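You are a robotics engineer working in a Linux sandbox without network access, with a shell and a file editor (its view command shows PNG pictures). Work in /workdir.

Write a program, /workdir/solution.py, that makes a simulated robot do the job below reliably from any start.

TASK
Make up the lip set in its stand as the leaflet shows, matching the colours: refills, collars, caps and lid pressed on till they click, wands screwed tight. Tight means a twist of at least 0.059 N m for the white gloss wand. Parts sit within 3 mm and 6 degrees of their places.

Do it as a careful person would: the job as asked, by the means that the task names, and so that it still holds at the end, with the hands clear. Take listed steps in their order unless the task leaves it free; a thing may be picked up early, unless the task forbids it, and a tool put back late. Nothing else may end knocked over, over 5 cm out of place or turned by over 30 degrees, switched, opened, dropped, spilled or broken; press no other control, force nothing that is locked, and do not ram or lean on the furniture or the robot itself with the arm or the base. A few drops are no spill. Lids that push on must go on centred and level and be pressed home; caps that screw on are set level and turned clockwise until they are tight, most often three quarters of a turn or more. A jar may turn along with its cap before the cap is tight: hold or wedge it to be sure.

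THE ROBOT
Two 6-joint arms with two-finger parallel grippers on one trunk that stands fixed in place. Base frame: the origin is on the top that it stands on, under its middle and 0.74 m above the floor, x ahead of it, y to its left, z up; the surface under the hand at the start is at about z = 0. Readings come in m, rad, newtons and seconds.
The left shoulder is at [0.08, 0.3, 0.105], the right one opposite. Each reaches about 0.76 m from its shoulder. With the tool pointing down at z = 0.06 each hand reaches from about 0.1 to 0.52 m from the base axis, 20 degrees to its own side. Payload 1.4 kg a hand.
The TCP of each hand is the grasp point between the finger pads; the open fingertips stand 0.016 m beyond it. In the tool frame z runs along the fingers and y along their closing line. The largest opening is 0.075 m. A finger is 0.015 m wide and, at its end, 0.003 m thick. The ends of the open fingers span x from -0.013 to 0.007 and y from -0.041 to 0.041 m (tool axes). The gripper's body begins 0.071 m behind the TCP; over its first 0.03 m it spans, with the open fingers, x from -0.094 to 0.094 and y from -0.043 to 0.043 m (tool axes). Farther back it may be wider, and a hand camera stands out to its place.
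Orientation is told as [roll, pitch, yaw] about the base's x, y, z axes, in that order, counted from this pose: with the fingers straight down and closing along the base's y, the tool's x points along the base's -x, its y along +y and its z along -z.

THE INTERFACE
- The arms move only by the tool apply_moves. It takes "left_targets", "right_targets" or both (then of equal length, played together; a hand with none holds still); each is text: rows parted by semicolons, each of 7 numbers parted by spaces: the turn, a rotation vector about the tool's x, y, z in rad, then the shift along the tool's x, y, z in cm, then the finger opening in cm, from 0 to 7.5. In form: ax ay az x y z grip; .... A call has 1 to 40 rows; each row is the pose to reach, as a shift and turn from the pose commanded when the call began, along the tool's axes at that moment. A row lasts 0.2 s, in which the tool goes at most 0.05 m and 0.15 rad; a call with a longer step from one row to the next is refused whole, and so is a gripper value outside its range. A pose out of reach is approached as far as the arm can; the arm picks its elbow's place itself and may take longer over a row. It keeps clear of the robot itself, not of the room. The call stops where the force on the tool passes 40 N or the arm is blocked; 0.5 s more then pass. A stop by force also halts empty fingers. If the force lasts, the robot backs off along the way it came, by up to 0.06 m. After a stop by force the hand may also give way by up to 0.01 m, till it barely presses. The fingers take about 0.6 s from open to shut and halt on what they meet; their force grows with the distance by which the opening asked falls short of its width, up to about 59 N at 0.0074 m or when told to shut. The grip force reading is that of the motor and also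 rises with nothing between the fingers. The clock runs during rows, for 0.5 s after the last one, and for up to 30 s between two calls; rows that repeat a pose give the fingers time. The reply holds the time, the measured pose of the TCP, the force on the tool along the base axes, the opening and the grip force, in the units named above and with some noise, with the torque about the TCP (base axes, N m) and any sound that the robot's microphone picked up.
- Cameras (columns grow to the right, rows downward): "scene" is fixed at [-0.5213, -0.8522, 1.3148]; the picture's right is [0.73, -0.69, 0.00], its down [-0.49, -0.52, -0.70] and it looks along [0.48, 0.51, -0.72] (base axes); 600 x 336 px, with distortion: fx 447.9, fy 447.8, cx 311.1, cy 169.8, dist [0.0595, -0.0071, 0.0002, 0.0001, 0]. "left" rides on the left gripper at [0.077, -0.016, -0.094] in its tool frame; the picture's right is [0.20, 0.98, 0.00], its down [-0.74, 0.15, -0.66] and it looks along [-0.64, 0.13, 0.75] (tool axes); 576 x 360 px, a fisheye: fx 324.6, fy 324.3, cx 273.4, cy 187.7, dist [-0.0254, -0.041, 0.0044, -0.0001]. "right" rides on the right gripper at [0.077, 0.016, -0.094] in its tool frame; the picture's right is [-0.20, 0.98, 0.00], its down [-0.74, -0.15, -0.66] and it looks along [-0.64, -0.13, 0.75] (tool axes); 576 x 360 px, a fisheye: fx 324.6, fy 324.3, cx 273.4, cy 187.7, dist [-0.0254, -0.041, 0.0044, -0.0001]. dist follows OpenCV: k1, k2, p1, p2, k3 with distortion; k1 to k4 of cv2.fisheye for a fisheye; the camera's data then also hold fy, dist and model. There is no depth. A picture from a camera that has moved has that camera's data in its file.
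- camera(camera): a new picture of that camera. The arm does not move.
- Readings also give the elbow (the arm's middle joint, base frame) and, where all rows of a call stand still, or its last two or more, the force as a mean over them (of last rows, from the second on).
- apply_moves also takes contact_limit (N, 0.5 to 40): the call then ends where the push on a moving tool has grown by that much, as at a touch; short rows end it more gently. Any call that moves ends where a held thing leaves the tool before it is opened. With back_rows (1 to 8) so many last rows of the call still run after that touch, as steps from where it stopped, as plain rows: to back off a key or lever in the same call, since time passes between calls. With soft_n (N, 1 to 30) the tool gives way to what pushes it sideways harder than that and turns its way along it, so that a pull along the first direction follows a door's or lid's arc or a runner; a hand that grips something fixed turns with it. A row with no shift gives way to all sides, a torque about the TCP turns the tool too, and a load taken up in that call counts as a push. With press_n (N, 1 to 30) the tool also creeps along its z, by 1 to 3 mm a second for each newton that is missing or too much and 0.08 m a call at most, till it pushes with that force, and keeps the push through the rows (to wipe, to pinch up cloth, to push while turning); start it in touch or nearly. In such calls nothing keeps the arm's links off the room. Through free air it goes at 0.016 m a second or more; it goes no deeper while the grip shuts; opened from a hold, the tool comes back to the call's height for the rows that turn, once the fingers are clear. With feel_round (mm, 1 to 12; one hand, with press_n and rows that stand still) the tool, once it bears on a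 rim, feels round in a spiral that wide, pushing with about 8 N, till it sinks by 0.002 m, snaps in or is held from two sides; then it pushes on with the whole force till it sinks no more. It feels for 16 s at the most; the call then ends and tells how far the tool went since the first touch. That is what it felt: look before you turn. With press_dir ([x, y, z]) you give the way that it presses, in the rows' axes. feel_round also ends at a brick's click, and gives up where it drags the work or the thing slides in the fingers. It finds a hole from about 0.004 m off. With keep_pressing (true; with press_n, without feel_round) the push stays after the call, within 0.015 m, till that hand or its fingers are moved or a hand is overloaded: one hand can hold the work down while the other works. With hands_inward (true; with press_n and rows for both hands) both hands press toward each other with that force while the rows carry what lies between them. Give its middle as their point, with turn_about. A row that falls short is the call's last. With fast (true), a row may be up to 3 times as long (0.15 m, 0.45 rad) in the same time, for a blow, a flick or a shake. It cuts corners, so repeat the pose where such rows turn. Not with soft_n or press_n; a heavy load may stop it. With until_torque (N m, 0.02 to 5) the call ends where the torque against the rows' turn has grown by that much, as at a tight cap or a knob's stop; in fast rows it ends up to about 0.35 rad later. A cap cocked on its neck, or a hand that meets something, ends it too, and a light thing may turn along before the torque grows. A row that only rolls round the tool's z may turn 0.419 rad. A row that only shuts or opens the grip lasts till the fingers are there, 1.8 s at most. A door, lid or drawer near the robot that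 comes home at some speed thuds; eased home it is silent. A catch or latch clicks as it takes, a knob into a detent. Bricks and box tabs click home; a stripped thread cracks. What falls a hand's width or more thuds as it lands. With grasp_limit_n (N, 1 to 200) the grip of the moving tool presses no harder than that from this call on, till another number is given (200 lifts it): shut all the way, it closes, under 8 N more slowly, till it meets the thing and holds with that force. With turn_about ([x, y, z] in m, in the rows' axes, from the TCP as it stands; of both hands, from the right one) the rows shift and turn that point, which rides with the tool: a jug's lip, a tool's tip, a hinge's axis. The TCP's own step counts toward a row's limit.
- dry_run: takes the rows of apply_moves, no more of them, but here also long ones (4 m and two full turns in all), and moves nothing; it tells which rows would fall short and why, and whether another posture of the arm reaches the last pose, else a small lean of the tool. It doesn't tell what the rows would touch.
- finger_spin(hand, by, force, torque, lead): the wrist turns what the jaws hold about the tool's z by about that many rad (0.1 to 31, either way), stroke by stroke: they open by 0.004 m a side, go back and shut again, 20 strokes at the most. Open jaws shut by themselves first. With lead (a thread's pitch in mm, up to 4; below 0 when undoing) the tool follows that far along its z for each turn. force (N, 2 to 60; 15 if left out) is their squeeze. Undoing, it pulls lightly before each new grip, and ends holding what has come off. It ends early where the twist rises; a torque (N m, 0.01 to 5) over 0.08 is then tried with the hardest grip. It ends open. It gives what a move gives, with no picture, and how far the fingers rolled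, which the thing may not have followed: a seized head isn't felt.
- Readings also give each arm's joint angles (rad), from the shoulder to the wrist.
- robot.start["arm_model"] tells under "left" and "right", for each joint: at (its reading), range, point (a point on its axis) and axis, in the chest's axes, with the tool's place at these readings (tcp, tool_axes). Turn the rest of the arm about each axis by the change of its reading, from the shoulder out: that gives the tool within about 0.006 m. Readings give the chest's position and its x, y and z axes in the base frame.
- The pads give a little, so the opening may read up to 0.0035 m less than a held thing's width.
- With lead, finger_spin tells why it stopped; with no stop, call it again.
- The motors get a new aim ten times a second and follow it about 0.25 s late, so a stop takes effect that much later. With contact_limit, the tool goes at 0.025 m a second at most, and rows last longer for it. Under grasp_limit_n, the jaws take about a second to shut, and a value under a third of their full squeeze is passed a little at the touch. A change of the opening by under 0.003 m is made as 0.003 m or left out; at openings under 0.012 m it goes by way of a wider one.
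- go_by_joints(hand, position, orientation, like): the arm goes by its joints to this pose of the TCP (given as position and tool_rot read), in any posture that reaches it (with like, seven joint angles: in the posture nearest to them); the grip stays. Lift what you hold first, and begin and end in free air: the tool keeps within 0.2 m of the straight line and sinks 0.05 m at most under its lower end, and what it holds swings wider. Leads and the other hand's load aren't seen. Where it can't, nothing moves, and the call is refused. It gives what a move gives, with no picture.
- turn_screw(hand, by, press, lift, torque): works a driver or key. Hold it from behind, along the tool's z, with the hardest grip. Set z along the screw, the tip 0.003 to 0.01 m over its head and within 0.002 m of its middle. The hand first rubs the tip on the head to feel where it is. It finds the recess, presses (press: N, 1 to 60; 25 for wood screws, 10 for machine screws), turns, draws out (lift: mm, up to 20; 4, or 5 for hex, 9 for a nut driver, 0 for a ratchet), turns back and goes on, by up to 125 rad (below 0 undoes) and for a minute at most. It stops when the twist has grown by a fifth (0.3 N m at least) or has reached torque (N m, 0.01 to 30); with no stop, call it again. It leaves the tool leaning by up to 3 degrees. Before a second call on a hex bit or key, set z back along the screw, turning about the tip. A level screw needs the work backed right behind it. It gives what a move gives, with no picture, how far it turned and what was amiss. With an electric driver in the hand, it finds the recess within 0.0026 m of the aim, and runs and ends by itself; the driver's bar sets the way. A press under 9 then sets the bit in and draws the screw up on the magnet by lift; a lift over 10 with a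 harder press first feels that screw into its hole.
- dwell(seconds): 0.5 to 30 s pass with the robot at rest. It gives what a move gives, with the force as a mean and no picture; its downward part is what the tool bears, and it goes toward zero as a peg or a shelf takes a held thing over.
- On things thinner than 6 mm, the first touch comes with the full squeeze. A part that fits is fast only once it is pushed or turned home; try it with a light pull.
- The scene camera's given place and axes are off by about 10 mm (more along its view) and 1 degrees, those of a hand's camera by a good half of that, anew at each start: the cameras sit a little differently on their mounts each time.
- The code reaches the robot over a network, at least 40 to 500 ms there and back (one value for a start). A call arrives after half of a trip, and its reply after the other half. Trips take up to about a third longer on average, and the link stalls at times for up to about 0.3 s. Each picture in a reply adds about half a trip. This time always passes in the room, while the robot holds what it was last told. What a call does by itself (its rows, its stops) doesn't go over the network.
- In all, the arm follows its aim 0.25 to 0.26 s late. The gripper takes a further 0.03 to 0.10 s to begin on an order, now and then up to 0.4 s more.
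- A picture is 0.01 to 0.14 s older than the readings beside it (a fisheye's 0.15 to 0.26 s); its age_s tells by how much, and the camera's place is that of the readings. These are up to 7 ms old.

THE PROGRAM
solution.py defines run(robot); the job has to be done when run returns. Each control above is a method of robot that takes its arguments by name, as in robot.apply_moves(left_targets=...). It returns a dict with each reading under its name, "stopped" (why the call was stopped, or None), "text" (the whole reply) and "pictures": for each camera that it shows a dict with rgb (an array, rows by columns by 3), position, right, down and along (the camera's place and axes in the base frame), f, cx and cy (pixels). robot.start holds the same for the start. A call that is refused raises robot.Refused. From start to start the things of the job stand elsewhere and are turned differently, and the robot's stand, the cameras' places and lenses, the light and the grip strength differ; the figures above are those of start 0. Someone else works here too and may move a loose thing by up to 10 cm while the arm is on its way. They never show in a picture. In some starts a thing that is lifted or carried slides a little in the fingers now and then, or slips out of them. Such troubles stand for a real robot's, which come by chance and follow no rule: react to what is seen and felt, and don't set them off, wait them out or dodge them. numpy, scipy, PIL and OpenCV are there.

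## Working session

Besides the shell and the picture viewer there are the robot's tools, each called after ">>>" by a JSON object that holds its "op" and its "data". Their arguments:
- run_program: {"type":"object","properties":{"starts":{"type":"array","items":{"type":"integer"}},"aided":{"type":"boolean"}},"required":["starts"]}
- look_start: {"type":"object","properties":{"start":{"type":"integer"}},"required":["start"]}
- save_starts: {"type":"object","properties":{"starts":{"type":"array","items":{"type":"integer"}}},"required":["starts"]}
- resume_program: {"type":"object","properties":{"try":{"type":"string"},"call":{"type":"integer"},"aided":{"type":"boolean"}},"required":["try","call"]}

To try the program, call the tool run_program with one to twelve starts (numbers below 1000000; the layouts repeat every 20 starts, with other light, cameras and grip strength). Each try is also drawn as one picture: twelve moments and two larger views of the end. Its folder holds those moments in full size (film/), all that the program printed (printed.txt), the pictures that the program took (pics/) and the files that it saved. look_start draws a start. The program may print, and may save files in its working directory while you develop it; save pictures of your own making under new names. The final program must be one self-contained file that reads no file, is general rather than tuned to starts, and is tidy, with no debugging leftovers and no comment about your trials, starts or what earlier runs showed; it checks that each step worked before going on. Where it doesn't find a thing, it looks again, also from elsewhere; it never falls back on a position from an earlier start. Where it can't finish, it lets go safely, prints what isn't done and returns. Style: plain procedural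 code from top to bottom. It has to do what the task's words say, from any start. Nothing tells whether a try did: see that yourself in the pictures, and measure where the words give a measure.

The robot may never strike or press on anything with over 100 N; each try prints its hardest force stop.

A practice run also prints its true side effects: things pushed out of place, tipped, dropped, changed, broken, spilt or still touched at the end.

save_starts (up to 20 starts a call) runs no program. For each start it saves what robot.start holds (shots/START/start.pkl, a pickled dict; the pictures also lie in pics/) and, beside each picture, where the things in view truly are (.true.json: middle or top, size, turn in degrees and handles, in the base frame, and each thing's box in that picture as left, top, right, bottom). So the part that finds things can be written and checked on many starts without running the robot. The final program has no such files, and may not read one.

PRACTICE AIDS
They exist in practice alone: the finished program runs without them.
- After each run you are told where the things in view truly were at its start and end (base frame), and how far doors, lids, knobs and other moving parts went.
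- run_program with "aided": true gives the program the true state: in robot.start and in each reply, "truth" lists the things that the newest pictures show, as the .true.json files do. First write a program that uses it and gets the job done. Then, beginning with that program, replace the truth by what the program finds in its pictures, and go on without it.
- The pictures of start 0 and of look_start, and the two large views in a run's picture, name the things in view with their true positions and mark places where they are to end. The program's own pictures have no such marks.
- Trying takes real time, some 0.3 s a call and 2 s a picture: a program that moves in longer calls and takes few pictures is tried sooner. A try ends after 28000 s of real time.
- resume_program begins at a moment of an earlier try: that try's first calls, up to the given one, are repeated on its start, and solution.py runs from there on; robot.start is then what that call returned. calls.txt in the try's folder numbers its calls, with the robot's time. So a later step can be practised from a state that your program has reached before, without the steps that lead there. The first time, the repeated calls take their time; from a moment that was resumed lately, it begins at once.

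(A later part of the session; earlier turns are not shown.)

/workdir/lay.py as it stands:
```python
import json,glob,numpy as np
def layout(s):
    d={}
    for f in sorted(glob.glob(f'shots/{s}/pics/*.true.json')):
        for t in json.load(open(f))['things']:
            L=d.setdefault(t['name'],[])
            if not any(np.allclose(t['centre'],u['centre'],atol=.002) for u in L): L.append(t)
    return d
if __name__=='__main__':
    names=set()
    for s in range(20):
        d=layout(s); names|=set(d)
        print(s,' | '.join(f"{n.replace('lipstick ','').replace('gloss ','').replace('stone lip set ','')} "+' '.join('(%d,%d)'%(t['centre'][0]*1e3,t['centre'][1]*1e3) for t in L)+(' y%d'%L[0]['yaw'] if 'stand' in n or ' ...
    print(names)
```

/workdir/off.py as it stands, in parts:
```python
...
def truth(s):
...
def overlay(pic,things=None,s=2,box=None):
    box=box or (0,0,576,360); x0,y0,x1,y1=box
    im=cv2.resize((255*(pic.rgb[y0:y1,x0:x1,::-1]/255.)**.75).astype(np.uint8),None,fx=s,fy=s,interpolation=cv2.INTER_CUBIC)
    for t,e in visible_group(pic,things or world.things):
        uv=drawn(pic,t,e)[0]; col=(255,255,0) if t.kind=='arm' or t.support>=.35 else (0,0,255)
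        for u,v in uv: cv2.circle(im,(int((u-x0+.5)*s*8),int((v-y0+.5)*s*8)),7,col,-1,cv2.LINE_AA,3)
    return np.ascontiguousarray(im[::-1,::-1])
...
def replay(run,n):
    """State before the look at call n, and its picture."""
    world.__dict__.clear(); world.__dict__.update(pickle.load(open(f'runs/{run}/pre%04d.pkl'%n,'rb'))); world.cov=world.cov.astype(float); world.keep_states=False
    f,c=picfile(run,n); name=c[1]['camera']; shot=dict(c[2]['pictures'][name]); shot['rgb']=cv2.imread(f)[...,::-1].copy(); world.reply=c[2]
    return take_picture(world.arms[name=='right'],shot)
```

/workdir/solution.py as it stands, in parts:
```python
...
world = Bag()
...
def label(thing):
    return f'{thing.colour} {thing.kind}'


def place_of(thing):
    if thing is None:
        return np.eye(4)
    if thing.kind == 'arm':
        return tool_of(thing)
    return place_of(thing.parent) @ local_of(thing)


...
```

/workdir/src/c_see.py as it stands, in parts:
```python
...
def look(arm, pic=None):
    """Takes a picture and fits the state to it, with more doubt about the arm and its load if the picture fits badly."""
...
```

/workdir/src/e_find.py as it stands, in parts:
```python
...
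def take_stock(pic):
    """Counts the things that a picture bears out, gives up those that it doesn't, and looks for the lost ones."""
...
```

```bash
cd /workdir; cat src/f_work.py src/dev.py
```

```text
# ---------------------------------------------------------------- picking up

def clearing(kind):
    """How far the hand rises from its grip till the fingertips are over the part."""
    return top_of(kind) - GRIPS[kind][0] * MM + .01


def pick(move, thing):
    arm = move.arm

    def grasp(height):
        return raised(square_to(place_of(thing), move.pick_yaw, thing.kind) @ grip_of(thing.kind, move.tilt), height)

    arm.opening = open_width(thing.kind)
    approach(arm, lambda: grasp(clearing(thing.kind)))
    for height, within in ((clearing(thing.kind), 3 * MM), (.003, 2 * MM)):
        reach(arm, grasp(height), within, .012)
        pic = watch(arm, place_of(thing)[:3, 3])
        note('pick h', height * 1e3, 'miss', untwist(inv(tool_of(arm)) @ grasp(height)) * 1e3, 'sup', float(thing.support))
        if not among(thing, pic.shown):
            lose(thing)
            raise Setback(f'the {label(thing)} does not show')
    reach(arm, grasp(0))
    set_fingers(arm, 0, grasp_limit_n=30)
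    note('closed gap', arm.gap * 1e3, 'force', world.reply[f'{arm.name}_grip_force'], 'miss', untwist(inv(tool_of(arm)) @ grasp(0)) * 1e3)
    if not has_hold(arm, thing):
        lose(thing)
        raise Setback(f'the fingers missed the {label(thing)}')
    lift = lift_of(thing)
    take(arm, thing, move.tilt)
    glide(arm, raised(tool_of(arm), lift), .006)


def take(arm, thing, tilt):
    """Notes that the fingers have shut on a thing, which centres it and squares it between them."""
    local = inv(tool_of(arm)) @ place_of(thing) @ upright((0, 0, 0), yaw_of(tool_of(arm)) - yaw_of(place_of(thing)))
    foot = local[:3, 3] * [1, 0, 1]
    attach(thing, arm, pose(foot, about(1, np.arctan2(-local[0, 2], -local[2, 2])) @ DOWN),
           [.008, .012, .008, .0006, .0003, .0007], pose(PAD))
    arm.held, arm.tilt, thing.sunk_to = thing, tilt, 0.


def has_hold(arm, thing):
    return abs(arm.gap / MM + .8 - GRIPS[thing.kind][1]) < 2


def check_grip(arm):
    if not has_hold(arm, arm.held):
        raise Setback(f'the {label(arm.held)} has left the fingers')


def holding_pose(thing, place):
    return place @ inv(local_of(thing))


# ---------------------------------------------------------------- setting in

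JOLT = np.array([3, 6, 6, 6, 4, 3]) * 1e-3


def pushing_aim(arm, q, way, point, force):
    """The aim that takes the joints to q, each going its way, while a point on the tool pushes with a force."""
    return q + arm.lead.mean(0) + way * (arm.lead[1] - arm.lead[0]) / 2 + force @ levers(arm, point) / STIFFNESS


def aim_at(arm, thing, spot):
    """Turns the wrist till the thing's foot will land on a spot when the shoulder alone lowers it."""
    for _ in range(3):
        foot = place_of(thing)[:3, 3]
        lever = levers(arm, foot)
        landing = np.eye(3)[:2] - np.outer(lever[:2, 1] / lever[2, 1], UP)
        miss = landing @ (spot - foot)
        if norm(miss) < .7 * MM:
            break
        change = np.zeros(6)
        change[3:5] = np.linalg.solve(landing @ lever[:, 3:5], miss)
        change *= abs(change) > .002
        goal = arm.q + change
        follow(arm, [goal - .014 * (change != 0)] * 2 + [goal])


def slip_in(arm, thing, mouth, low):
    """Sets the leaning thing down on the mouth, slides it till its low edge catches, and rights it."""
    fit, foot = FITS[thing.kind], place_of(thing)[:3, 3]
    rel = lambda: untwist(inv(mouth) @ place_of(thing)) * 1e3
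    lever = levers(arm, foot)
    sweep = (-low if fit.ring else low) * (fit.lean > 0)
    shoulder, sliding = np.eye(6)[1], np.zeros(6)
    sliding[[1, 3, 4]] = np.linalg.solve(lever[:, [1, 3, 4]], sweep)
    down = arm.q + shoulder * (mouth[2, 3] - foot[2] - .001) / lever[2, 1]
    aims = [pushing_aim(arm, q, shoulder, foot, 0 * UP) for q in np.linspace(arm.q, down, 4)]
    aims += [pushing_aim(arm, down, shoulder, foot, -force * UP) for force in (.6, 1.2, 2, 2)]
    way = np.where(shoulder, 1, np.clip(.6 * sliding, -1, 1))
    aims += [pushing_aim(arm, down + .007 * k * sliding, way, foot, 1.8 * k * sweep - 2 * UP) for k in np.linspace(0, 1, 8)]
    send(arm, aims + aims[-1:])
    note('   slid', rel(), world.reply[f'{arm.name}_ft_force'])
    caught, shares = pose(place_of(thing)[:3, 3], mouth[:3, :3]), np.linspace(0, 1, 7)[1:]
    path = [joints_for(arm, holding_pose(thing, raised(leaning(caught, low, fit.lean * (1 - k)), -.003 * k))) for k in shares]
    way = np.clip((path[-1] - arm.q) / .01, -1, 1)
    aims = [pushing_aim(arm, q, way, foot, 1.5 * (1 - k * k) * sweep - 1.5 * UP) for q, k in zip(path, shares)]
    send(arm, aims + aims[-1:] + [resting_aim(arm, path[-1])])
    note('   righted', rel(), world.reply[f'{arm.name}_ft_force'])


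def jolted(arm, holder):
    """Adds the doubt that comes of a touch: the arm flexes, and the holder shifts within its play."""
    unsettle(arm, JOLT)
    if holder.kind != 'stand':
        loosen(holder, [.02, .02, .02, .0003, .0003, 0])
        holder = holder.parent
    loosen(holder, [0, 0, .003, .0004, .0004, 0])
    if arm.held:
        loosen(arm.held, [.003, .02, .003, .0004, .0001, .0006], pose(PAD))


def enter(arm, holder, yaw):
    """Brings the held thing's foot into or round its holder's mouth."""
    thing, fit = arm.held, FITS[arm.held.kind]

    def mouth():
        return square_to(place_of(holder) @ mouth_on(holder, thing), yaw, thing.kind)

    def rel():
        return untwist(inv(mouth()) @ place_of(thing)) * 1e3

    def observe():
        check_grip(arm)
        watch(arm, mouth()[:3, 3])

    low = low_side(arm, mouth(), thing.kind)
    back = .0015 * (low if fit.ring else -low) * (fit.lean > 0)
    before = local_of(thing)
    loosen(thing, [.004, .03, .004, .001, .0001, .002], pose(PAD))
    approach(arm, lambda: holding_pose(thing, raised(mouth(), fit.over)))
    loosen(thing, [.004, .03, .004, .001, .0001, .002], pose(PAD))
    observe()
    note('over', rel(), 'in hand', untwist(inv(before) @ local_of(thing)) * 1e3, 'sup', float(thing.support), float(holder.support))
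    reach(arm, holding_pose(thing, raised(mouth(), fit.over)), 2.5 * MM)
    for attempt, (along, across) in enumerate([(0, 0), (0, 0), (.7, 1), (.7, -1), (-1, 0), (1.5, 0), (0, 2), (0, -2)]):
        aside = back + (along * back / .0015 + across * np.cross(UP, low)) * MM if fit.lean else (along * low + across * np.cross(UP, low)) * MM
        lever = levers(arm, mouth()[:3, 3])[:, 1]
        hover = pose(aside + lever * .005 / lever[2]) @ leaning(mouth(), low, fit.lean)
        reach(arm, holding_pose(thing, hover), 2 * MM, .008)
        observe()
        aim_at(arm, thing, mouth()[:3, 3] + aside)
        note('  hover', rel(), 'sup', float(thing.support), float(holder.support), versus(thing, holder))
        slip_in(arm, thing, mouth(), low)
        jolted(arm, holder)
        observe()
        note('   seen', rel(), float(thing.support), float(holder.support), versus(thing, holder))
        depth = mouth()[2, 3] - place_of(thing)[2, 3]
        if depth > .003:
            note('ENTERED', label(thing), attempt)
            return
        glide(arm, holding_pose(thing, upright(place_of(thing)[:3, 3] + (depth + .007) * UP, yaw_of(mouth()))), .004)
        jolted(arm, holder)
        observe()
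    raise Setback(f'the {label(thing)} would not go in')


def bear_down(arm, thing, place, force, drive=1., rows=2):
    """Steers the thing to a place while pushing it down with a force."""
    q = joints_for(arm, holding_pose(thing, place))
    way = drive * np.clip((joints_for(arm, holding_pose(thing, raised(place, -.002))) - arm.q) / .005, -1, 1)
    return send(arm, np.linspace(arm.aim, pushing_aim(arm, q, way, place[:3, 3], -force * UP), rows + 1)[1:])


def seat_of(holder, thing):
    """Where the thing is to end, in its holder's frame."""
    return raised(mouth_on(holder, thing), -FITS[thing.kind].depth)


def short_of_seat(thing, holder):
    return (place_of(thing) - place_of(holder) @ seat_of(holder, thing))[2, 3]


def press_home(arm, holder, heard):
    """Pushes the held thing down its holder, ever harder where it stops, till it clicks or bears."""
    thing, fit, force = arm.held, FITS[arm.held.kind], 0
    base = holder if holder.kind == 'stand' else holder.parent
    axis = place_of(base) @ mouth_on(base, thing if holder.kind == 'stand' else holder)
    axis = upright((*axis[:2, 3], 0), yaw_of(place_of(thing)))
    seat = (place_of(holder) @ seat_of(holder, thing))[2, 3] + THREAD * (thing.kind == 'wand')
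    for _ in range(40):
        height = place_of(thing)[2, 3]
        r = bear_down(arm, thing, raised(axis, height - .004), force)
        note('   sink F', force, 'short', (place_of(thing)[2, 3] - seat) * 1e3, 'off', untwist(inv(axis) @ place_of(thing))[:5] * 1e3, 'F', r[f'{arm.name}_ft_force'], r['stopped'], 'SNAP' * (world.heard - heard))
        if r['stopped'] or (fit.clicks and world.heard > heard):
            break
        if height - place_of(thing)[2, 3] < .001:
            if force >= (fit.push if fit.clicks or height < seat + .002 else 9):
                break
            force += 3
    bear_down(arm, thing, raised(axis, place_of(thing)[2, 3]), 0, .3, 3 + force // 4)
    note('   eased', (place_of(thing)[2, 3] - seat) * 1e3, world.reply[f'{arm.name}_ft_force'])
    check_grip(arm)
    if fit.clicks and world.heard == heard:
        raise Setback(f'the {label(thing)} did not click')
    if not fit.clicks:
        jolted(arm, holder)
        show(look(arm))
        note('  pressed', (place_of(thing)[2, 3] - seat) * 1e3, float(thing.support), versus(thing, holder))
        if place_of(thing)[2, 3] > seat + .004:
            raise Setback(f'the {label(thing)} is stuck on its way')


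def let_go(arm, holder):
    """Opens the fingers from the thing, which then rides on the holder."""
    thing, arm.held = arm.held, None
    turn = yaw_of(place_of(thing)) - yaw_of(place_of(holder))
    set_fingers(arm, open_width(thing.kind))
    play = [.02, .02, .02, .0005, .0005, .0015] if holder.kind == 'stand' else [.01, .01, 0, .0002, .0002, .0015]
    attach(thing, holder, raised(square_to(seat_of(holder, thing), turn, thing.kind), THREAD * (thing.kind == 'wand')), play)
    jolted(arm, holder)


def rise(arm, height):
    tool = tool_of(arm)
    glide(arm, reachable_pose(arm, tool[:3, 3] + height * UP, yaw_of(tool), tilt_of(tool)), .008)


def put_down(arm, spot):
    """Stands the held thing on a free spot."""
    thing = arm.held
    approach(arm, lambda: holding_pose(thing, raised(spot, .012)))
    check_grip(arm)
    loosen(thing, [.004, .03, .004, .001, .0001, .002], pose(PAD))
    show(look(arm))
    reach(arm, holding_pose(thing, raised(spot, .003)), 1.5 * MM, .006)
    for _ in range(8):
        height = place_of(thing)[2, 3]
        bear_down(arm, thing, raised(spot, height - spot[2, 3] - .003), 0)
        if height - place_of(thing)[2, 3] < .0007 and height < spot[2, 3] + .002:
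            break
    note('put down', untwist(inv(spot) @ place_of(thing)) * 1e3)
    send(arm, [resting_aim(arm)])
    set_fingers(arm, open_width(thing.kind))
    arm.held = None
    attach(thing, None, upright((*place_of(thing)[:2, 3], spot[2, 3]), yaw_of(place_of(thing))), [0, 0, .03, .002, .002, .0003])
    unsettle(arm, JOLT)
    rise(arm, clearing(thing.kind))
    show(look(arm))


# ---------------------------------------------------------------- screwing

STROKE = np.linspace(50, -50, 19) * DEG


def plan_stroke(arm, wand):
    """The tilt and the yaws with which the hand best turns a wand."""
    foot = place_of(wand)[:3, 3]
    scene = surroundings(arm, wand, wand.parent, foot)
    options = []
    for tilt, yaw in product(TILTS[2:], bearing(arm, foot) + np.arange(-45, 46, 15) * DEG):
        tools = [upright(foot, yaw + turn) @ grip_of('wand', tilt) for turn in STROKE[::6]]
        options.append((sum(pose_cost(arm, [tool, tool], tool[:3, 3], *scene) for tool in tools) + (tilt / (20 * DEG)) ** 3, tilt, yaw))
    cost, tilt, yaw = min(options)
    note('stroke plan', cost, tilt / DEG, (yaw - bearing(arm, foot)) / DEG)
    if cost == np.inf:
        raise Setback('there is no room to turn the wand')
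    return tilt, yaw + STROKE


def stroke(arm, wand, tilt, yaws):
    """Turns the open hand back, grips the wand and turns it clockwise. Returns the twists read halfway and at the end."""
    def grasp(yaw):
        return upright(place_of(wand)[:3, 3], yaw) @ grip_of('wand', tilt)

    now = yaws[0] + wrapped(yaw_of(tool_of(arm)) - yaws[0])
    follow(arm, [joints_for(arm, grasp(yaw)) for yaw in np.linspace(now, yaws[0], 2 + int(abs(now - yaws[0]) / .125))])
    watch(arm, place_of(wand)[:3, 3])
    reach(arm, grasp(yaws[0]))
    set_fingers(arm, 0, grasp_limit_n=20)
    if not has_hold(arm, wand):
        raise Setback('the fingers missed the wand')
    path = np.array([joints_for(arm, raised(grasp(yaw), -.001)) for yaw in yaws])
    ways = np.clip(np.gradient(path, axis=0) / .002, -1, 1)
    aims = [pushing_aim(arm, q, way, grasp(0)[:3, 3], -1.5 * UP) for q, way in zip(path, ways)]
    twists = np.array([send(arm, half)[f'{arm.name}_moment'][2] for half in (aims[:10], aims[10:])])
    note('  stroke', twists, 'lag', (arm.q - path[-1]) * 1e3, 'short', short_of_seat(wand, wand.parent) * 1e3, float(wand.support), versus(wand, wand.parent))
    send(arm, [resting_aim(arm, path[-1])])
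    set_fingers(arm, .03)
    jolted(arm, wand.parent)
    wand.local = raised(wand.local, -min(.0007, max(0, short_of_seat(wand, wand.parent))))
    loosen(wand, [0, 0, 0, 0, 0, .0007])
    return twists


def screw_tight(arm, wand):
    """Turns the wand till it resists a whole stroke by well over the twist that counts as tight."""
    tilt, yaws = plan_stroke(arm, wand)
    twists = []
    for _ in range(16):
        twists.append(stroke(arm, wand, tilt, yaws))
        if twists[-1].min() > np.median(twists[:5]) + 1.7 * TIGHT:
            return
    raise Setback('the wand does not get tight')


# ---------------------------------------------------------------- the job

def fetch(thing, holder):
    """Gets a thing into a hand that can fit it, if need be by way of the other one."""
    for _ in range(3):
        move = plan(thing, holder)
        note('====', label(thing), label(holder), move.arm.name, 'tilt', move.tilt / DEG, 'cost', move.cost, 'spot', move.spot)
        park(other_arm(move.arm))
        pick(move, thing)
        if move.spot is None:
            return move.arm
        put_down(move.arm, upright(move.spot, move.put_yaw))
    raise Setback(f'there is no room to handle the {label(thing)}')


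def set_aside(arm):
    """Stands what the hand holds on the handiest free spot."""
    options = [(*best_yaws(arm, arm.held, upright(spot, 0), None, [arm.tilt])[0], spot)
               for spot in sorted(free_spots(), key=lambda spot: norm(spot[:2] - arm.held.home[:2, 3]))[:6]]
    cost, yaw, spot = min(options, key=lambda option: option[0], default=(np.inf, 0, None))
    if cost > 40:
        raise Setback(f'there is no room to put down the {label(arm.held)}')
    put_down(arm, upright(spot, yaw))


def fit_part(kind, colour):
    holder = holder_for(kind, colour)
    arm = next((arm for arm in world.arms if arm.held), None) or fetch(part_for(kind, colour), holder)
    thing, heard = arm.held, world.heard
    park(other_arm(arm))
    cost, yaw = best_yaws(arm, thing, place_of(holder) @ mouth_on(holder, thing), holder, [arm.tilt])[0]
    try:
        if cost > 40:
            raise Setback(f'the {label(thing)} cannot be fitted as it is held')
        checkpoint()
        enter(arm, holder, yaw)
        press_home(arm, holder, heard)
    except Setback:
        if all(t.sightings > 1 for t in world.things + world.lost):
            thing.failures += 1
            arm.regrip = kind != 'wand'
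        raise
    let_go(arm, holder)
    if kind == 'wand':
        screw_tight(arm, thing)
    rise(arm, clearing(kind))
    show(look(arm))
    note('left', kind, untwist(inv(seat_of(holder, thing)) @ local_of(thing)) * 1e3, float(thing.support), 'snaps', world.heard - heard, versus(thing, holder))
    thing.done = True


def back_off():
    """Lifts both hands clear after a setback, and notes what has left them."""
    for arm in world.arms:
        if arm.held and not has_hold(arm, arm.held):
            thing, arm.held = arm.held, None
            attach(thing, None, upright((*place_of(thing)[:2, 3], TRAY), 0), np.zeros(6))
            lose(thing)
        if not arm.held and arm.opening == 0:
            set_fingers(arm, min(.075, max(arm.gap, .018) + .014))
        if tool_of(arm)[2, 3] < cruise(arm) - .01:
            rise(arm, cruise(arm) - tool_of(arm)[2, 3])
        if arm.adrift:
            take_command(arm)


def do_job(kind, colour):
    for attempt in range(6):
        try:
            if attempt:
                back_off()
            look_for([thing for thing in world.things + world.lost if thing.sightings < 2])
            for arm in world.arms:
                if arm.held and arm.regrip:
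                    set_aside(arm)
                arm.regrip = False
            fit_part(kind, colour)
            checkpoint()
            return
        except Setback as trouble:
            print(f'{kind} for the {colour} pocket: {trouble}')
            note('SETBACK', trouble); checkpoint()
    raise Setback('giving up')


# ---- development harness
import pickle, time, sys, traceback
np.set_printoptions(precision=2, suppress=True, linewidth=200)
CALLS = []
LOGF = []
def note(*a):
    s = ' '.join(('%.2f' % x) if isinstance(x, float) else str(x) for x in a)
    LOGF.append('[%d %.0fs] ' % (len(CALLS) + getattr(world, 'call0', 0), getattr(world, 'reply', {}).get('time_s', 0)) + s)
    if getattr(world, 'echo', False): print(LOGF[-1])
class Recorder:
    def __init__(s, robot, keep=False): s.robot, s.start, s.Refused, s.keep = robot, robot.start, robot.Refused, keep
    def __getattr__(s, name):
        def call(**k):
            r = getattr(s.robot, name)(**k)
            q = dict(r)
            if not s.keep and q.get('pictures'): q['pictures'] = {n: {a: b for a, b in p.items() if a != 'rgb'} for n, p in q['pictures'].items()}
            CALLS.append((name, k, q)); return r
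        return call
def dump():
    pickle.dump((world.robot.start, CALLS), open('calls.pkl', 'wb')); open('log.txt', 'w').write('\n'.join(LOGF) + '\n')
def overlay(pic,things=None,s=2,box=None):
    box=box or (0,0,576,360); x0,y0,x1,y1=box
    im=cv2.resize((255*(pic.rgb[y0:y1,x0:x1,::-1]/255.)**.75).astype(np.uint8),None,fx=s,fy=s,interpolation=cv2.INTER_CUBIC)
    for t,e in visible_group(pic,things or world.things):
        uv=drawn(pic,t,e)[0]; col=(255,255,0) if t.kind=='arm' or t.support>=.35 else (0,0,255)
        for u,v in uv: cv2.circle(im,(int((u-x0+.5)*s*8),int((v-y0+.5)*s*8)),7,col,-1,cv2.LINE_AA,3)
    return np.ascontiguousarray(im[::-1,::-1])
def show(pic):
    if not getattr(world, 'overlays', False): return
    cv2.imwrite('o%04d.jpg' % (len(CALLS) + getattr(world, 'call0', 0)), overlay(pic, s=3), [cv2.IMWRITE_JPEG_QUALITY, 88])
def checkpoint():
    n = len(CALLS) + getattr(world, 'call0', 0)
    d = {k: v for k, v in world.__dict__.items() if k not in ('robot', 'reply')}
    pickle.dump(d, open('state%04d.pkl' % n, 'wb')); note('checkpoint', n)
def restore(robot, path, keep=False):
    world.__dict__.update(pickle.load(open(path, 'rb'))); world.robot = Recorder(robot, keep)
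    world.call0 = int(path[-8:-4]); read(robot.start)
def seed_truth(robot):
    c = [t for p in [robot.start['truth']] for t in (p['things'] if isinstance(p, dict) else p) if 'stand' in t['name']][0]['centre']
    s = min(LAYOUTS, key=lambda s: norm(np.array(LAYOUTS[s][0][2][:2]) - c[:2]))
    for k, col, (x, y, z, yaw) in LAYOUTS[s]:
        t = new_thing(k, col, upright((x, y, z), yaw), [0, 0, .02, .001, .001, .0003]); t.sunk_to = {'wand': .043, 'refill': .008}.get(k, 0)
    return s
def find(kind, colour=None):
    return [t for t in world.things if t.kind == kind and colour in (None, t.colour)]
_look = look
def look(arm, pic=None):
    if pic is None and getattr(world, 'keep_states', True):
        n = len(CALLS) + getattr(world, 'call0', 0) + 1
        d = {k: v for k, v in world.__dict__.items() if k not in ('robot', 'reply')}; d['cov'] = d['cov'].astype(np.float32)
        pickle.dump(d, open('pre%04d.pkl' % n, 'wb'))
    t0 = time.process_time(); pic = _look(arm, pic)
    note('      look', arm.name, 'share', float(pic.share), '*' * (pic.trials - 1), 'missing', ['%s %.2f' % (label(t), t.support) for t in pic.missing], 'held', float(arm.held.support) if arm.held else '', 'cpu', time.process_time() - t0)
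    return pic
def truths():
    for n, k, r in CALLS[::-1][:1]:
        t = r.get('truth')
        if t: return t['things'] if isinstance(t, dict) else t
    return []
def true_of(thing):
    c = place_of(thing) @ [0, 0, top_of(thing.kind) / 2, 1]
    T = [x for x in truths() if x['name'].split()[-1] == thing.kind and (thing.kind not in COLOURS or thing.colour in x['name'])]
    return min(T, key=lambda x: norm(x['centre'] - c[:3])) if T else None
def versus(thing, holder):
    a, b = true_of(thing), true_of(holder)
    if not a or not b: return ''
    mid = lambda t: mapped(place_of(t), (0, 0, top_of(t.kind) / 2))
    stand = things_of('stand')[0]; s = true_of(stand)
    turn = wrapped(s['yaw'] * DEG - yaw_of(place_of(stand)), np.pi) if s else 0
    return 'ERR %s tilt %d' % ((about(2, turn) @ (mid(thing) - mid(holder)) - (np.array(a['centre']) - b['centre'])) * 1e3, a['tilt'])
def tr(near, r=.012):
    t = world.reply.get('truth'); t = t['things'] if isinstance(t, dict) else t
    c = place_of(near)[:2, 3]
    return ' '.join('%s(%d,%d,%d t%d y%d)' % (x['name'].split()[-1], *np.round(np.r_[x['centre'][:2], x['foot_top_z'][0]] * 1e3), x['tilt'], x['yaw']) for x in t or [] if norm(x['centre'][:2] - c) < r and 'stand' not in x['name'])
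def new_thing(kind, colour, place, spread):
    thing = Bag(kind=kind, colour=colour, slots=new_slots(np.zeros(6)), done=False, sunk_to=0., support=1., home=place, sightings=2, failures=0, tones=[])
    attach(thing, None, place, spread)
    world.things.append(thing)
    return thing
```

```bash
cd /workdir; cat off.py; cat raw.py; cat calls.py; for s in 10 13; do echo == $s; grep -v '  look\|sink' runs/026_start$s/log.txt | tail -22; done
```

```text
import pickle,time,sys,glob,os
SRC=sorted(glob.glob('src/[a-z]_*.py'))+['src/dev.py']
for f in SRC: exec(compile(open(f).read(),f,'exec'))
from lay import layout
np.set_printoptions(precision=2,suppress=True,linewidth=200)
def truth(s):
    d=layout(s%20); out=[]
    def P(t,dx=0,dy=0):
        y=t['yaw']*DEG; return upright([*t['centre'][:2],t['foot_top_z'][0]],y)@pose((dx,dy,0))
    out.append(('stand','stone',P(d['stone lip set stand'][0])))
    for c in COLOURS['tube']:
        t=d[f'{c} gloss tube'][0]; out+=[('tube',c,P(t)),('collar','gold',P(t,0,.07)),('wand','white',raised(P(t,0,-.072),.006))]
    for c in COLOURS['case']:
        t=d[f'{c} lipstick case'][0]; out+=[('case',c,P(t)),('refill',c,P(d[f'{c} lipstick refill'][0])),('cap','gold',P(t,0,-.14))]
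    t=d['green balm pot'][0]; out+=[('pot','green',P(t)),('lid','gold',P(t,0,-.09))]
    return out
def seed(s):
    for k,c,T in truth(s):
        t=new_thing(k,c,T,[0,0,.01,.0005,.0005,.0002]); t.sunk_to={'wand':.043,'refill':.008}.get(k,0)
def overlay(pic,things=None,s=2,box=None):
    box=box or (0,0,576,360); x0,y0,x1,y1=box
    im=cv2.resize((255*(pic.rgb[y0:y1,x0:x1,::-1]/255.)**.75).astype(np.uint8),None,fx=s,fy=s,interpolation=cv2.INTER_CUBIC)
    for t,e in visible_group(pic,things or world.things):
        uv=drawn(pic,t,e)[0]; col=(255,255,0) if t.kind=='arm' or t.support>=.35 else (0,0,255)
        for u,v in uv: cv2.circle(im,(int((u-x0+.5)*s*8),int((v-y0+.5)*s*8)),7,col,-1,cv2.LINE_AA,3)
    return np.ascontiguousarray(im[::-1,::-1])
def survey_pics(s,run='010'):
    st,C=pickle.load(open(f'runs/{run}_start{s}/calls.pkl','rb')); wake(Bag(start=st))
    def gen():
        for n,k,r in C:
            if n=='camera':
                arm=world.arms[k['camera']=='right']; yield take_picture(arm,r['pictures'][arm.name])
            else:
                q=[a.q.copy() for a in world.arms]; read(r)
                for a,b in zip(world.arms,q): a.side_of_play=np.where(abs(a.q-b)>.01,np.sign(a.q-b),a.side_of_play)
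    return gen()
STARTS=[20,21,22,23,24,25,27,28,30,33,35,36]

def ordered_pics(s,order,run='010'):
    st,C=pickle.load(open(f'runs/{run}_start{s}/calls.pkl','rb')); wake(Bag(start=st)); V=[]; last=None
    for n,k,r in C:
        if n=='camera': V.append((world.arms[k['camera']=='right'],r,last))
        else: last=r
    def gen():
        for i in order:
            arm,r,last=V[i]; q=arm.q.copy(); rr=dict(world.reply); rr.update({k:v for k,v in last.items() if k.startswith(arm.name)}); read(rr)
            arm.side_of_play=np.where(abs(arm.q-q)>.01,np.sign(arm.q-q),arm.side_of_play)
            yield i,take_picture(arm,r['pictures'][arm.name])
    return gen()
def gauge_errors(T):
    pairs=[]
    for t in world.things:
        P=min((P for k,cc,P in T if k==t.kind and (k=='stand' or cc==t.colour)),key=lambda P:norm(P[:2,3]-place_of(t)[:2,3])); pairs.append((t,place_of(t)[:2,3],P[:2,3]))
    A=np.array([p[1] for p in pairs]); B=np.array([p[2] for p in pairs]); w=np.ones(len(A))
    for _ in range(5):
        a,b=np.average(A,0,w),np.average(B,0,w); za=(A-a)@[1,1j]; zb=(B-b)@[1,1j]; r=(w*zb*za.conj()).sum(); d=abs(za*r/abs(r)-zb); w=1/(1+(d/.004)**2)
    return [(p[0],x) for p,x in zip(pairs,d)],norm(a-b)

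from raw import picfile
def replay(run,n):
    """State before the look at call n, and its picture."""
    world.__dict__.clear(); world.__dict__.update(pickle.load(open(f'runs/{run}/pre%04d.pkl'%n,'rb'))); world.cov=world.cov.astype(float); world.keep_states=False
    f,c=picfile(run,n); name=c[1]['camera']; shot=dict(c[2]['pictures'][name]); shot['rgb']=cv2.imread(f)[...,::-1].copy(); world.reply=c[2]
    return take_picture(world.arms[name=='right'],shot)
import sys,cv2,numpy as np,glob,pickle
# raw.py run x0 y0 x1 y1 cols zoom n1 n2 ... : pictures by camera call number (flipped coordinates)
def picfile(run,n):
    C=CACHE.setdefault(run,None) or pickle.load(open(f'runs/{run}/calls.pkl','rb'))[1]; CACHE[run]=C
    c0=int(open(f'runs/{run}/calls.txt').read().split('\n')[-2].split()[0])-len(C)
    cams=[i+c0+1 for i,c in enumerate(C) if c[0]=='camera']
    files=sorted((f for f in glob.glob(f'runs/{run}/pics/*.png') if not f.split('/')[-1].startswith('000_')),key=lambda f:int(f.split('/')[-1].split('_')[0]))
    return files[len(files)-len(cams)+cams.index(n)],C[n-c0-1]
CACHE={}
if __name__=='__main__':
    run=sys.argv[1]; x0,y0,x1,y1,cols,z=map(int,sys.argv[2:8]); ims=[]
    for n in sys.argv[8:]:
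        r=run
        if ':' in n: r,n=n.split(':'); r=run.rsplit('start',1)[0]+'start'+r
        p=cv2.imread(picfile(r,int(n))[0])[::-1,::-1][y0:y1,x0:x1]
        im=cv2.resize((255*(p/255.)**.7).astype(np.uint8),None,fx=z,fy=z,interpolation=cv2.INTER_CUBIC); cv2.putText(im,r[4:]+' '+n,(5,22),0,.7,(0,255,255),2); ims.append(im)
    while len(ims)%cols: ims.append(np.zeros_like(ims[0]))
    im=np.vstack([np.hstack(ims[i:i+cols]) for i in range(0,len(ims),cols)])
    k=min(1,1700/im.shape[1]); cv2.imwrite('v/a.png',cv2.resize(im,None,fx=k,fy=k,interpolation=cv2.INTER_AREA))
import pickle,sys,numpy as np
np.set_printoptions(precision=3,suppress=True,linewidth=200)
st,C=pickle.load(open(f'runs/{sys.argv[1]}/calls.pkl','rb')); a,b=int(sys.argv[2]),int(sys.argv[3]); full=len(sys.argv)>4
for i,(n,k,r) in list(enumerate(C,1))[a-1:b]:
    if n=='camera': continue
    arm='left' if 'left_targets' in k or k.get('hand')=='left' else 'right'
    t=r['text']; extra=[l for l in t.split('\n') if not l.startswith(('left','right','time_s','chest'))]
    rows=k.get(arm+'_targets','').split(';')
    print(i,'%.0fs'%r['time_s'],arm,len(rows),np.array(r[arm+'_position']),np.array(r[arm+'_joint angles']) if arm+'_joint angles' in r else '',r['stopped'],' | '.join(extra)[:260])
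    if full: print('    last row',rows[-1])
== 10
[623 985s] SETBACK the left arm cannot reach there
[623 985s] checkpoint 623
[623 985s] ==== pink case white stand left tilt 12.00 cost 2.87 spot None
[623 985s] SETBACK the left arm cannot reach there
[623 985s] checkpoint 623
[623 985s] ==== pink case white stand left tilt 12.00 cost 2.87 spot None
[623 985s] SETBACK the left arm cannot reach there
[623 985s] checkpoint 623
[623 985s] ==== pink case white stand left tilt 12.00 cost 2.87 spot None
[623 985s] SETBACK the left arm cannot reach there
[623 985s] checkpoint 623
[623 985s] ==== pink case white stand left tilt 12.00 cost 2.87 spot None
[623 985s] SETBACK the left arm cannot reach there
[623 985s] checkpoint 623
[623 985s] Traceback (most recent call last):
  File "solution.py", line 1759, in run
    for kind, colour in jobs(): do_job(kind, colour)
                                ~~~~~~^^^^^^^^^^^^^^
  File "solution.py", line 1669, in do_job
    raise Setback('giving up')
<run_path>.Setback: giving up

== 13
[616 1179s] SETBACK the left arm cannot reach there
[616 1179s] checkpoint 616
[616 1179s] ==== pink case white stand left tilt 12.00 cost 1.74 spot None
[616 1179s] SETBACK the left arm cannot reach there
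[616 1179s] checkpoint 616
[616 1179s] ==== pink case white stand left tilt 12.00 cost 1.74 spot None
[616 1179s] SETBACK the left arm cannot reach there
[616 1179s] checkpoint 616
[616 1179s] ==== pink case white stand left tilt 12.00 cost 1.74 spot None
[616 1179s] SETBACK the left arm cannot reach there
[616 1179s] checkpoint 616
[616 1179s] ==== pink case white stand left tilt 12.00 cost 1.74 spot None
[616 1179s] SETBACK the left arm cannot reach there
[616 1179s] checkpoint 616
[616 1179s] Traceback (most recent call last):
  File "solution.py", line 1759, in run
    for kind, colour in jobs(): do_job(kind, colour)
                                ~~~~~~^^^^^^^^^^^^^^
  File "solution.py", line 1669, in do_job
    raise Setback('giving up')
<run_path>.Setback: giving up
```

```bash
cd /workdir; for s in 14 17; do echo == $s; cat runs/026_start$s/printed.txt | head; grep 'view' runs/026_start$s/log.txt | cut -c1-170| head -44; done; ls runs/026_start14 | head -20
```

```text
== 14
Setback('not found: white wand')
[5 9s] view left [0.23 0.05 0.17] known 9 unsure ['white stand', 'orange tube', 'brown tube', 'teal tube']
[7 15s] view left [0.25 0.14 0.17] known 10 unsure ['white stand', 'orange tube', 'brown tube', 'teal tube']
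[9 20s] view left [0.26 0.32 0.17] known 10 unsure ['white stand', 'orange tube', 'brown tube', 'teal tube']
[11 23s] view left [0.29 0.19 0.17] known 10 unsure ['white stand', 'orange tube', 'brown tube', 'teal tube']
[13 27s] view left [0.29 0.19 0.17] known 11 unsure ['white stand', 'orange tube', 'brown tube', 'teal tube']
[16 37s] view right [ 0.23 -0.05  0.17] known 12 unsure ['white stand', 'orange tube', 'brown tube', 'teal tube']
[18 42s] view right [ 0.25 -0.14  0.17] known 20 unsure ['white stand', 'orange tube', 'brown tube', 'teal tube']
[20 46s] view right [ 0.26 -0.32  0.17] known 19 unsure ['gold collar', 'white wand']
[22 49s] view right [ 0.29 -0.19  0.17] known 20 unsure ['gold collar', 'white wand']
[24 53s] view right [ 0.29 -0.19  0.17] known 21 unsure ['gold collar']
[27 60s] view left [0.22 0.27 0.17] known 21 unsure ['gold collar']
[29 63s] view left [0.29 0.39 0.17] known 21 unsure ['gold collar']
[31 67s] view left [0.31 0.26 0.17] known 21 unsure ['gold collar']
[33 71s] view left [0.25 0.14 0.17] known 21 unsure ['gold collar']
[35 77s] view left [0.36 0.25 0.17] known 21 unsure ['gold collar']
[38 85s] view right [ 0.22 -0.27  0.17] known 21 unsure ['gold collar']
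[40 87s] view right [ 0.29 -0.39  0.17] known 20 unsure ['gold collar', 'white wand']
[42 92s] view right [ 0.31 -0.26  0.17] known 20 unsure ['white wand']
[44 96s] view right [ 0.25 -0.14  0.17] known 20 unsure ['white wand']
[46 103s] view right [ 0.36 -0.25  0.17] known 20 unsure ['white wand']
[48 105s] view right [ 0.35 -0.18  0.17] known 20 unsure ['white wand']
[50 108s] view right [ 0.3  -0.2   0.17] known 20 unsure ['white wand']
[52 113s] view right [ 0.32 -0.33  0.17] known 20 unsure ['white wand']
[54 116s] view right [ 0.27 -0.27  0.17] known 20 unsure ['white wand']
[56 120s] view right [ 0.26 -0.14  0.17] known 20 unsure ['white wand']
[58 123s] view right [ 0.26 -0.14  0.17] known 20 unsure ['white wand']
[60 126s] view right [ 0.22 -0.23  0.17] known 20 unsure ['white wand']
[62 131s] view right [ 0.22 -0.09  0.17] known 20 unsure ['white wand']
[64 134s] view right [ 0.22 -0.09  0.17] known 20 unsure ['white wand']
[67 144s] view left [0.18 0.01 0.17] known 20 unsure ['white wand']
[69 146s] view left [0.22 0.09 0.17] known 20 unsure ['white wand']
[71 149s] view left [0.26 0.14 0.17] known 20 unsure ['white wand']
[73 152s] view left [0.22 0.09 0.17] known 20 unsure ['white wand']
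[76 161s] view right [ 0.18 -0.01  0.17] known 20 unsure ['white wand']
[79 170s] view left [0.26 0.14 0.17] known 20 unsure ['white wand']
[81 172s] view left [0.3  0.2  0.17] known 20 unsure ['white wand']
[83 176s] view left [0.22 0.23 0.17] known 20 unsure ['white wand']
[85 182s] view left [0.35 0.18 0.17] known 20 unsure ['white wand']
[87 186s] view left [0.27 0.27 0.17] known 20 unsure ['white wand']
[89 189s] view left [0.32 0.33 0.17] known 20 unsure ['white wand']
== 17
Setback('not found: red case')
[5 10s] view left [0.23 0.05 0.17] known 7 unsure ['white stand', 'orange tube', 'brown tube', 'teal tube']
[7 16s] view left [0.25 0.14 0.17] known 10 unsure ['orange tube', 'brown tube', 'teal tube', 'gold collar']
[9 21s] view left [0.26 0.32 0.17] known 11 unsure ['orange tube', 'brown tube', 'teal tube', 'gold collar']
[11 25s] view left [0.29 0.19 0.17] known 11 unsure ['orange tube', 'brown tube', 'teal tube', 'gold collar']
[13 29s] view left [0.29 0.19 0.17] known 11 unsure ['orange tube', 'brown tube', 'teal tube', 'gold collar']
[16 40s] view right [ 0.23 -0.05  0.17] known 12 unsure ['orange tube', 'brown tube', 'teal tube', 'gold collar']
[18 45s] view right [ 0.25 -0.14  0.17] known 18 unsure ['orange tube', 'brown tube', 'gold collar', 'gold collar']
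[20 50s] view right [ 0.26 -0.32  0.17] known 19 unsure ['white wand', 'white wand', 'white wand', 'red case']
[22 54s] view right [ 0.29 -0.19  0.17] known 19 unsure ['white wand', 'red case']
[24 57s] view right [ 0.29 -0.19  0.17] known 20 unsure ['white wand', 'red case']
[27 66s] view left [0.22 0.27 0.17] known 20 unsure ['white wand', 'red case']
[29 69s] view left [0.29 0.39 0.17] known 20 unsure ['white wand', 'red case']
[31 75s] view left [0.31 0.26 0.17] known 20 unsure ['white wand', 'red case']
[33 79s] view left [0.25 0.14 0.17] known 20 unsure ['white wand', 'red case']
[35 86s] view left [0.36 0.25 0.17] known 20 unsure ['white wand', 'red case']
[38 94s] view right [ 0.22 -0.27  0.17] known 20 unsure ['red case']
[40 97s] view right [ 0.29 -0.39  0.17] known 20 unsure ['red case']
[42 103s] view right [ 0.31 -0.26  0.17] known 20 unsure ['red case']
[44 107s] view right [ 0.25 -0.14  0.17] known 20 unsure ['red case']
[46 114s] view right [ 0.36 -0.25  0.17] known 20 unsure ['red case']
[49 125s] view left [0.18 0.01 0.17] known 20 unsure ['red case']
[51 129s] view left [0.22 0.09 0.17] known 20 unsure ['red case']
[53 134s] view left [0.27 0.27 0.17] known 20 unsure ['red case']
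[55 137s] view left [0.26 0.14 0.17] known 20 unsure ['red case']
[57 140s] view left [0.26 0.14 0.17] known 20 unsure ['red case']
[60 150s] view right [ 0.18 -0.01  0.17] known 20 unsure ['red case']
[62 155s] view right [ 0.22 -0.09  0.17] known 20 unsure ['red case']
[64 159s] view right [ 0.27 -0.27  0.17] known 20 unsure ['red case']
[66 163s] view right [ 0.26 -0.14  0.17] known 20 unsure ['red case']
[68 166s] view right [ 0.26 -0.14  0.17] known 20 unsure ['red case']
[71 175s] view left [0.22 0.23 0.17] known 20 unsure ['red case']
[73 178s] view left [0.32 0.33 0.17] known 20 unsure ['red case']
[75 184s] view left [0.3  0.2  0.17] known 20 unsure ['red case']
[77 188s] view left [0.22 0.09 0.17] known 20 unsure ['red case']
[79 195s] view left [0.35 0.18 0.17] known 20 unsure ['red case']
[82 204s] view right [ 0.22 -0.23  0.17] known 20 unsure ['teal tube', 'red case']
[84 207s] view right [ 0.32 -0.33  0.17] known 19 unsure ['teal tube', 'red case']
[86 213s] view right [ 0.3  -0.2   0.17] known 20 unsure ['teal tube', 'red case']
[88 217s] view right [ 0.22 -0.09  0.17] known 20 unsure ['red case']
calls.pkl
calls.txt
film
film.png
log.txt
pics
pre0005.pkl
pre0007.pkl
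pre0009.pkl
pre0011.pkl
pre0013.pkl
pre0016.pkl
pre0018.pkl
pre0020.pkl
pre0022.pkl
pre0024.pkl
pre0027.pkl
pre0029.pkl
pre0031.pkl
pre0033.pkl
```

```bash
cd /workdir; cat t15.py; cat > t20.py <<'E'
from off import *
run=sys.argv[1]; ims=[]
for n in map(int,sys.argv[2:]):
    pic=replay(run,n); look(pic.arm,pic); take_stock(pic); im=overlay(pic,s=2); cv2.putText(im,str(n),(5,22),0,.7,(0,255,255),2); ims.append(im)
    print(n,'share %.2f'%pic.share,'missing',[(label(t),round(t.support,2)) for t in pic.missing],'lost',[label(t) for t in world.lost])
    print('   ',[(t.kind[:2]+t.colour[:2],np.round(place_of(t)[:2,3]*1e3).astype(int).tolist(),round(float(t.support),2),t.sightings) for t in world.things if t.kind in os.environ.get('K','wand').split(',')])
while len(ims)%2: ims.append(0*ims[0])
im=np.vstack([np.hstack(ims[i:i+2]) for i in range(0,len(ims),2)]); k=min(1,1800/im.shape[1]); cv2.imwrite('v/a.png',cv2.resize(im,None,fx=k,fy=k,interpolation=cv2.INTER_AREA))
E
python t20.py 026_start14 18 20 22 24 38 40; python - <<'E'
from off import *
print([(k,c,np.round(T[:2,3]*1e3)) for k,c,T in truth(14) if k in('wand','collar')])
E
```

```text
exec(open('off.py').read())
run=sys.argv[1]; kind,col=sys.argv[2:4]; ims=[]
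for n in map(int,sys.argv[4:]):
    pic=replay(run,n); look(pic.arm,pic); t=[t for t in world.lost+world.things if t.kind==kind and t.colour==col][0]
    if not among(t,world.lost): lose(t)
    t.home=None; free=unexplained(pic); maps={c:likeness(pic,c)*free for c in TONES}; G=part_guesses(pic,t,maps,free); out=[]
    E=dict(ENOUGH); ENOUGH[kind]=0
    for foot in G[:1]:
        for yaw in np.arange(6)*15*DEG:
            x,cov=world.x.copy(),world.cov.copy()
            admit(pic,t,[upright(foot,yaw)],[.02,.02,.1,.002,.002]); g=visible_group(pic,[t])
            out.append('%2.0f:%.2f/%.2f'%(yaw_of(place_of(t))/DEG%90,t.support,edge_score(pic.sharp,*drawn(pic,*g[0])[:2]))); 
            if yaw==0:
                u,v=drawn(pic,*g[0])[0].mean(0).astype(int); u=np.clip(u,40,535); v=np.clip(v,40,319); ims.append(overlay(pic,[t],4,(u-40,v-40,u+40,v+40)))
            lose(t); world.x,world.cov=x,cov
    ENOUGH.update(E); print(n,'grain %.1f'%pic.grain,len(G),G[:1]*1e3,out)
cv2.imwrite('v/a.png',np.hstack(ims))
18 share 0.86 missing [] lost ['gold collar']
    [('wawh', [505, -205], 0.69, 2), ('wawh', [397, -392], 0.84, 1), ('wawh', [395, -330], 0.9, 1)]
20 share 0.82 missing [('white wand', np.float32(0.31))] lost ['gold collar', 'white wand']
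    [('wawh', [399, -392], 0.93, 2), ('wawh', [397, -330], 0.82, 2)]
22 share 0.87 missing [] lost ['gold collar']
    [('wawh', [399, -392], 0.88, 3), ('wawh', [397, -330], 0.96, 3), ('wawh', [511, -207], 0.76, 1)]
24 share 0.89 missing [] lost []
    [('wawh', [400, -392], 1.0, 4), ('wawh', [398, -330], 0.96, 3), ('wawh', [507, -207], 0.68, 2)]
38 share 0.92 missing [] lost []
    [('wawh', [400, -392], 0.87, 5), ('wawh', [398, -330], 0.85, 4), ('wawh', [507, -207], 0.68, 2)]
40 share 0.83 missing [('white wand', np.float32(0.31))] lost ['white wand']
    [('wawh', [399, -392], 0.92, 6), ('wawh', [397, -330], 0.81, 5)]
[('collar', 'gold', array([ 266., -397.])), ('wand', 'white', array([ 408., -395.])), ('collar', 'gold', array([ 267., -459.])), ('wand', 'white', array([ 409., -457.])), ('collar', 'gold', array([ 264., -335.])), ('wand', 'white', array([ 406., -333.]))]
```

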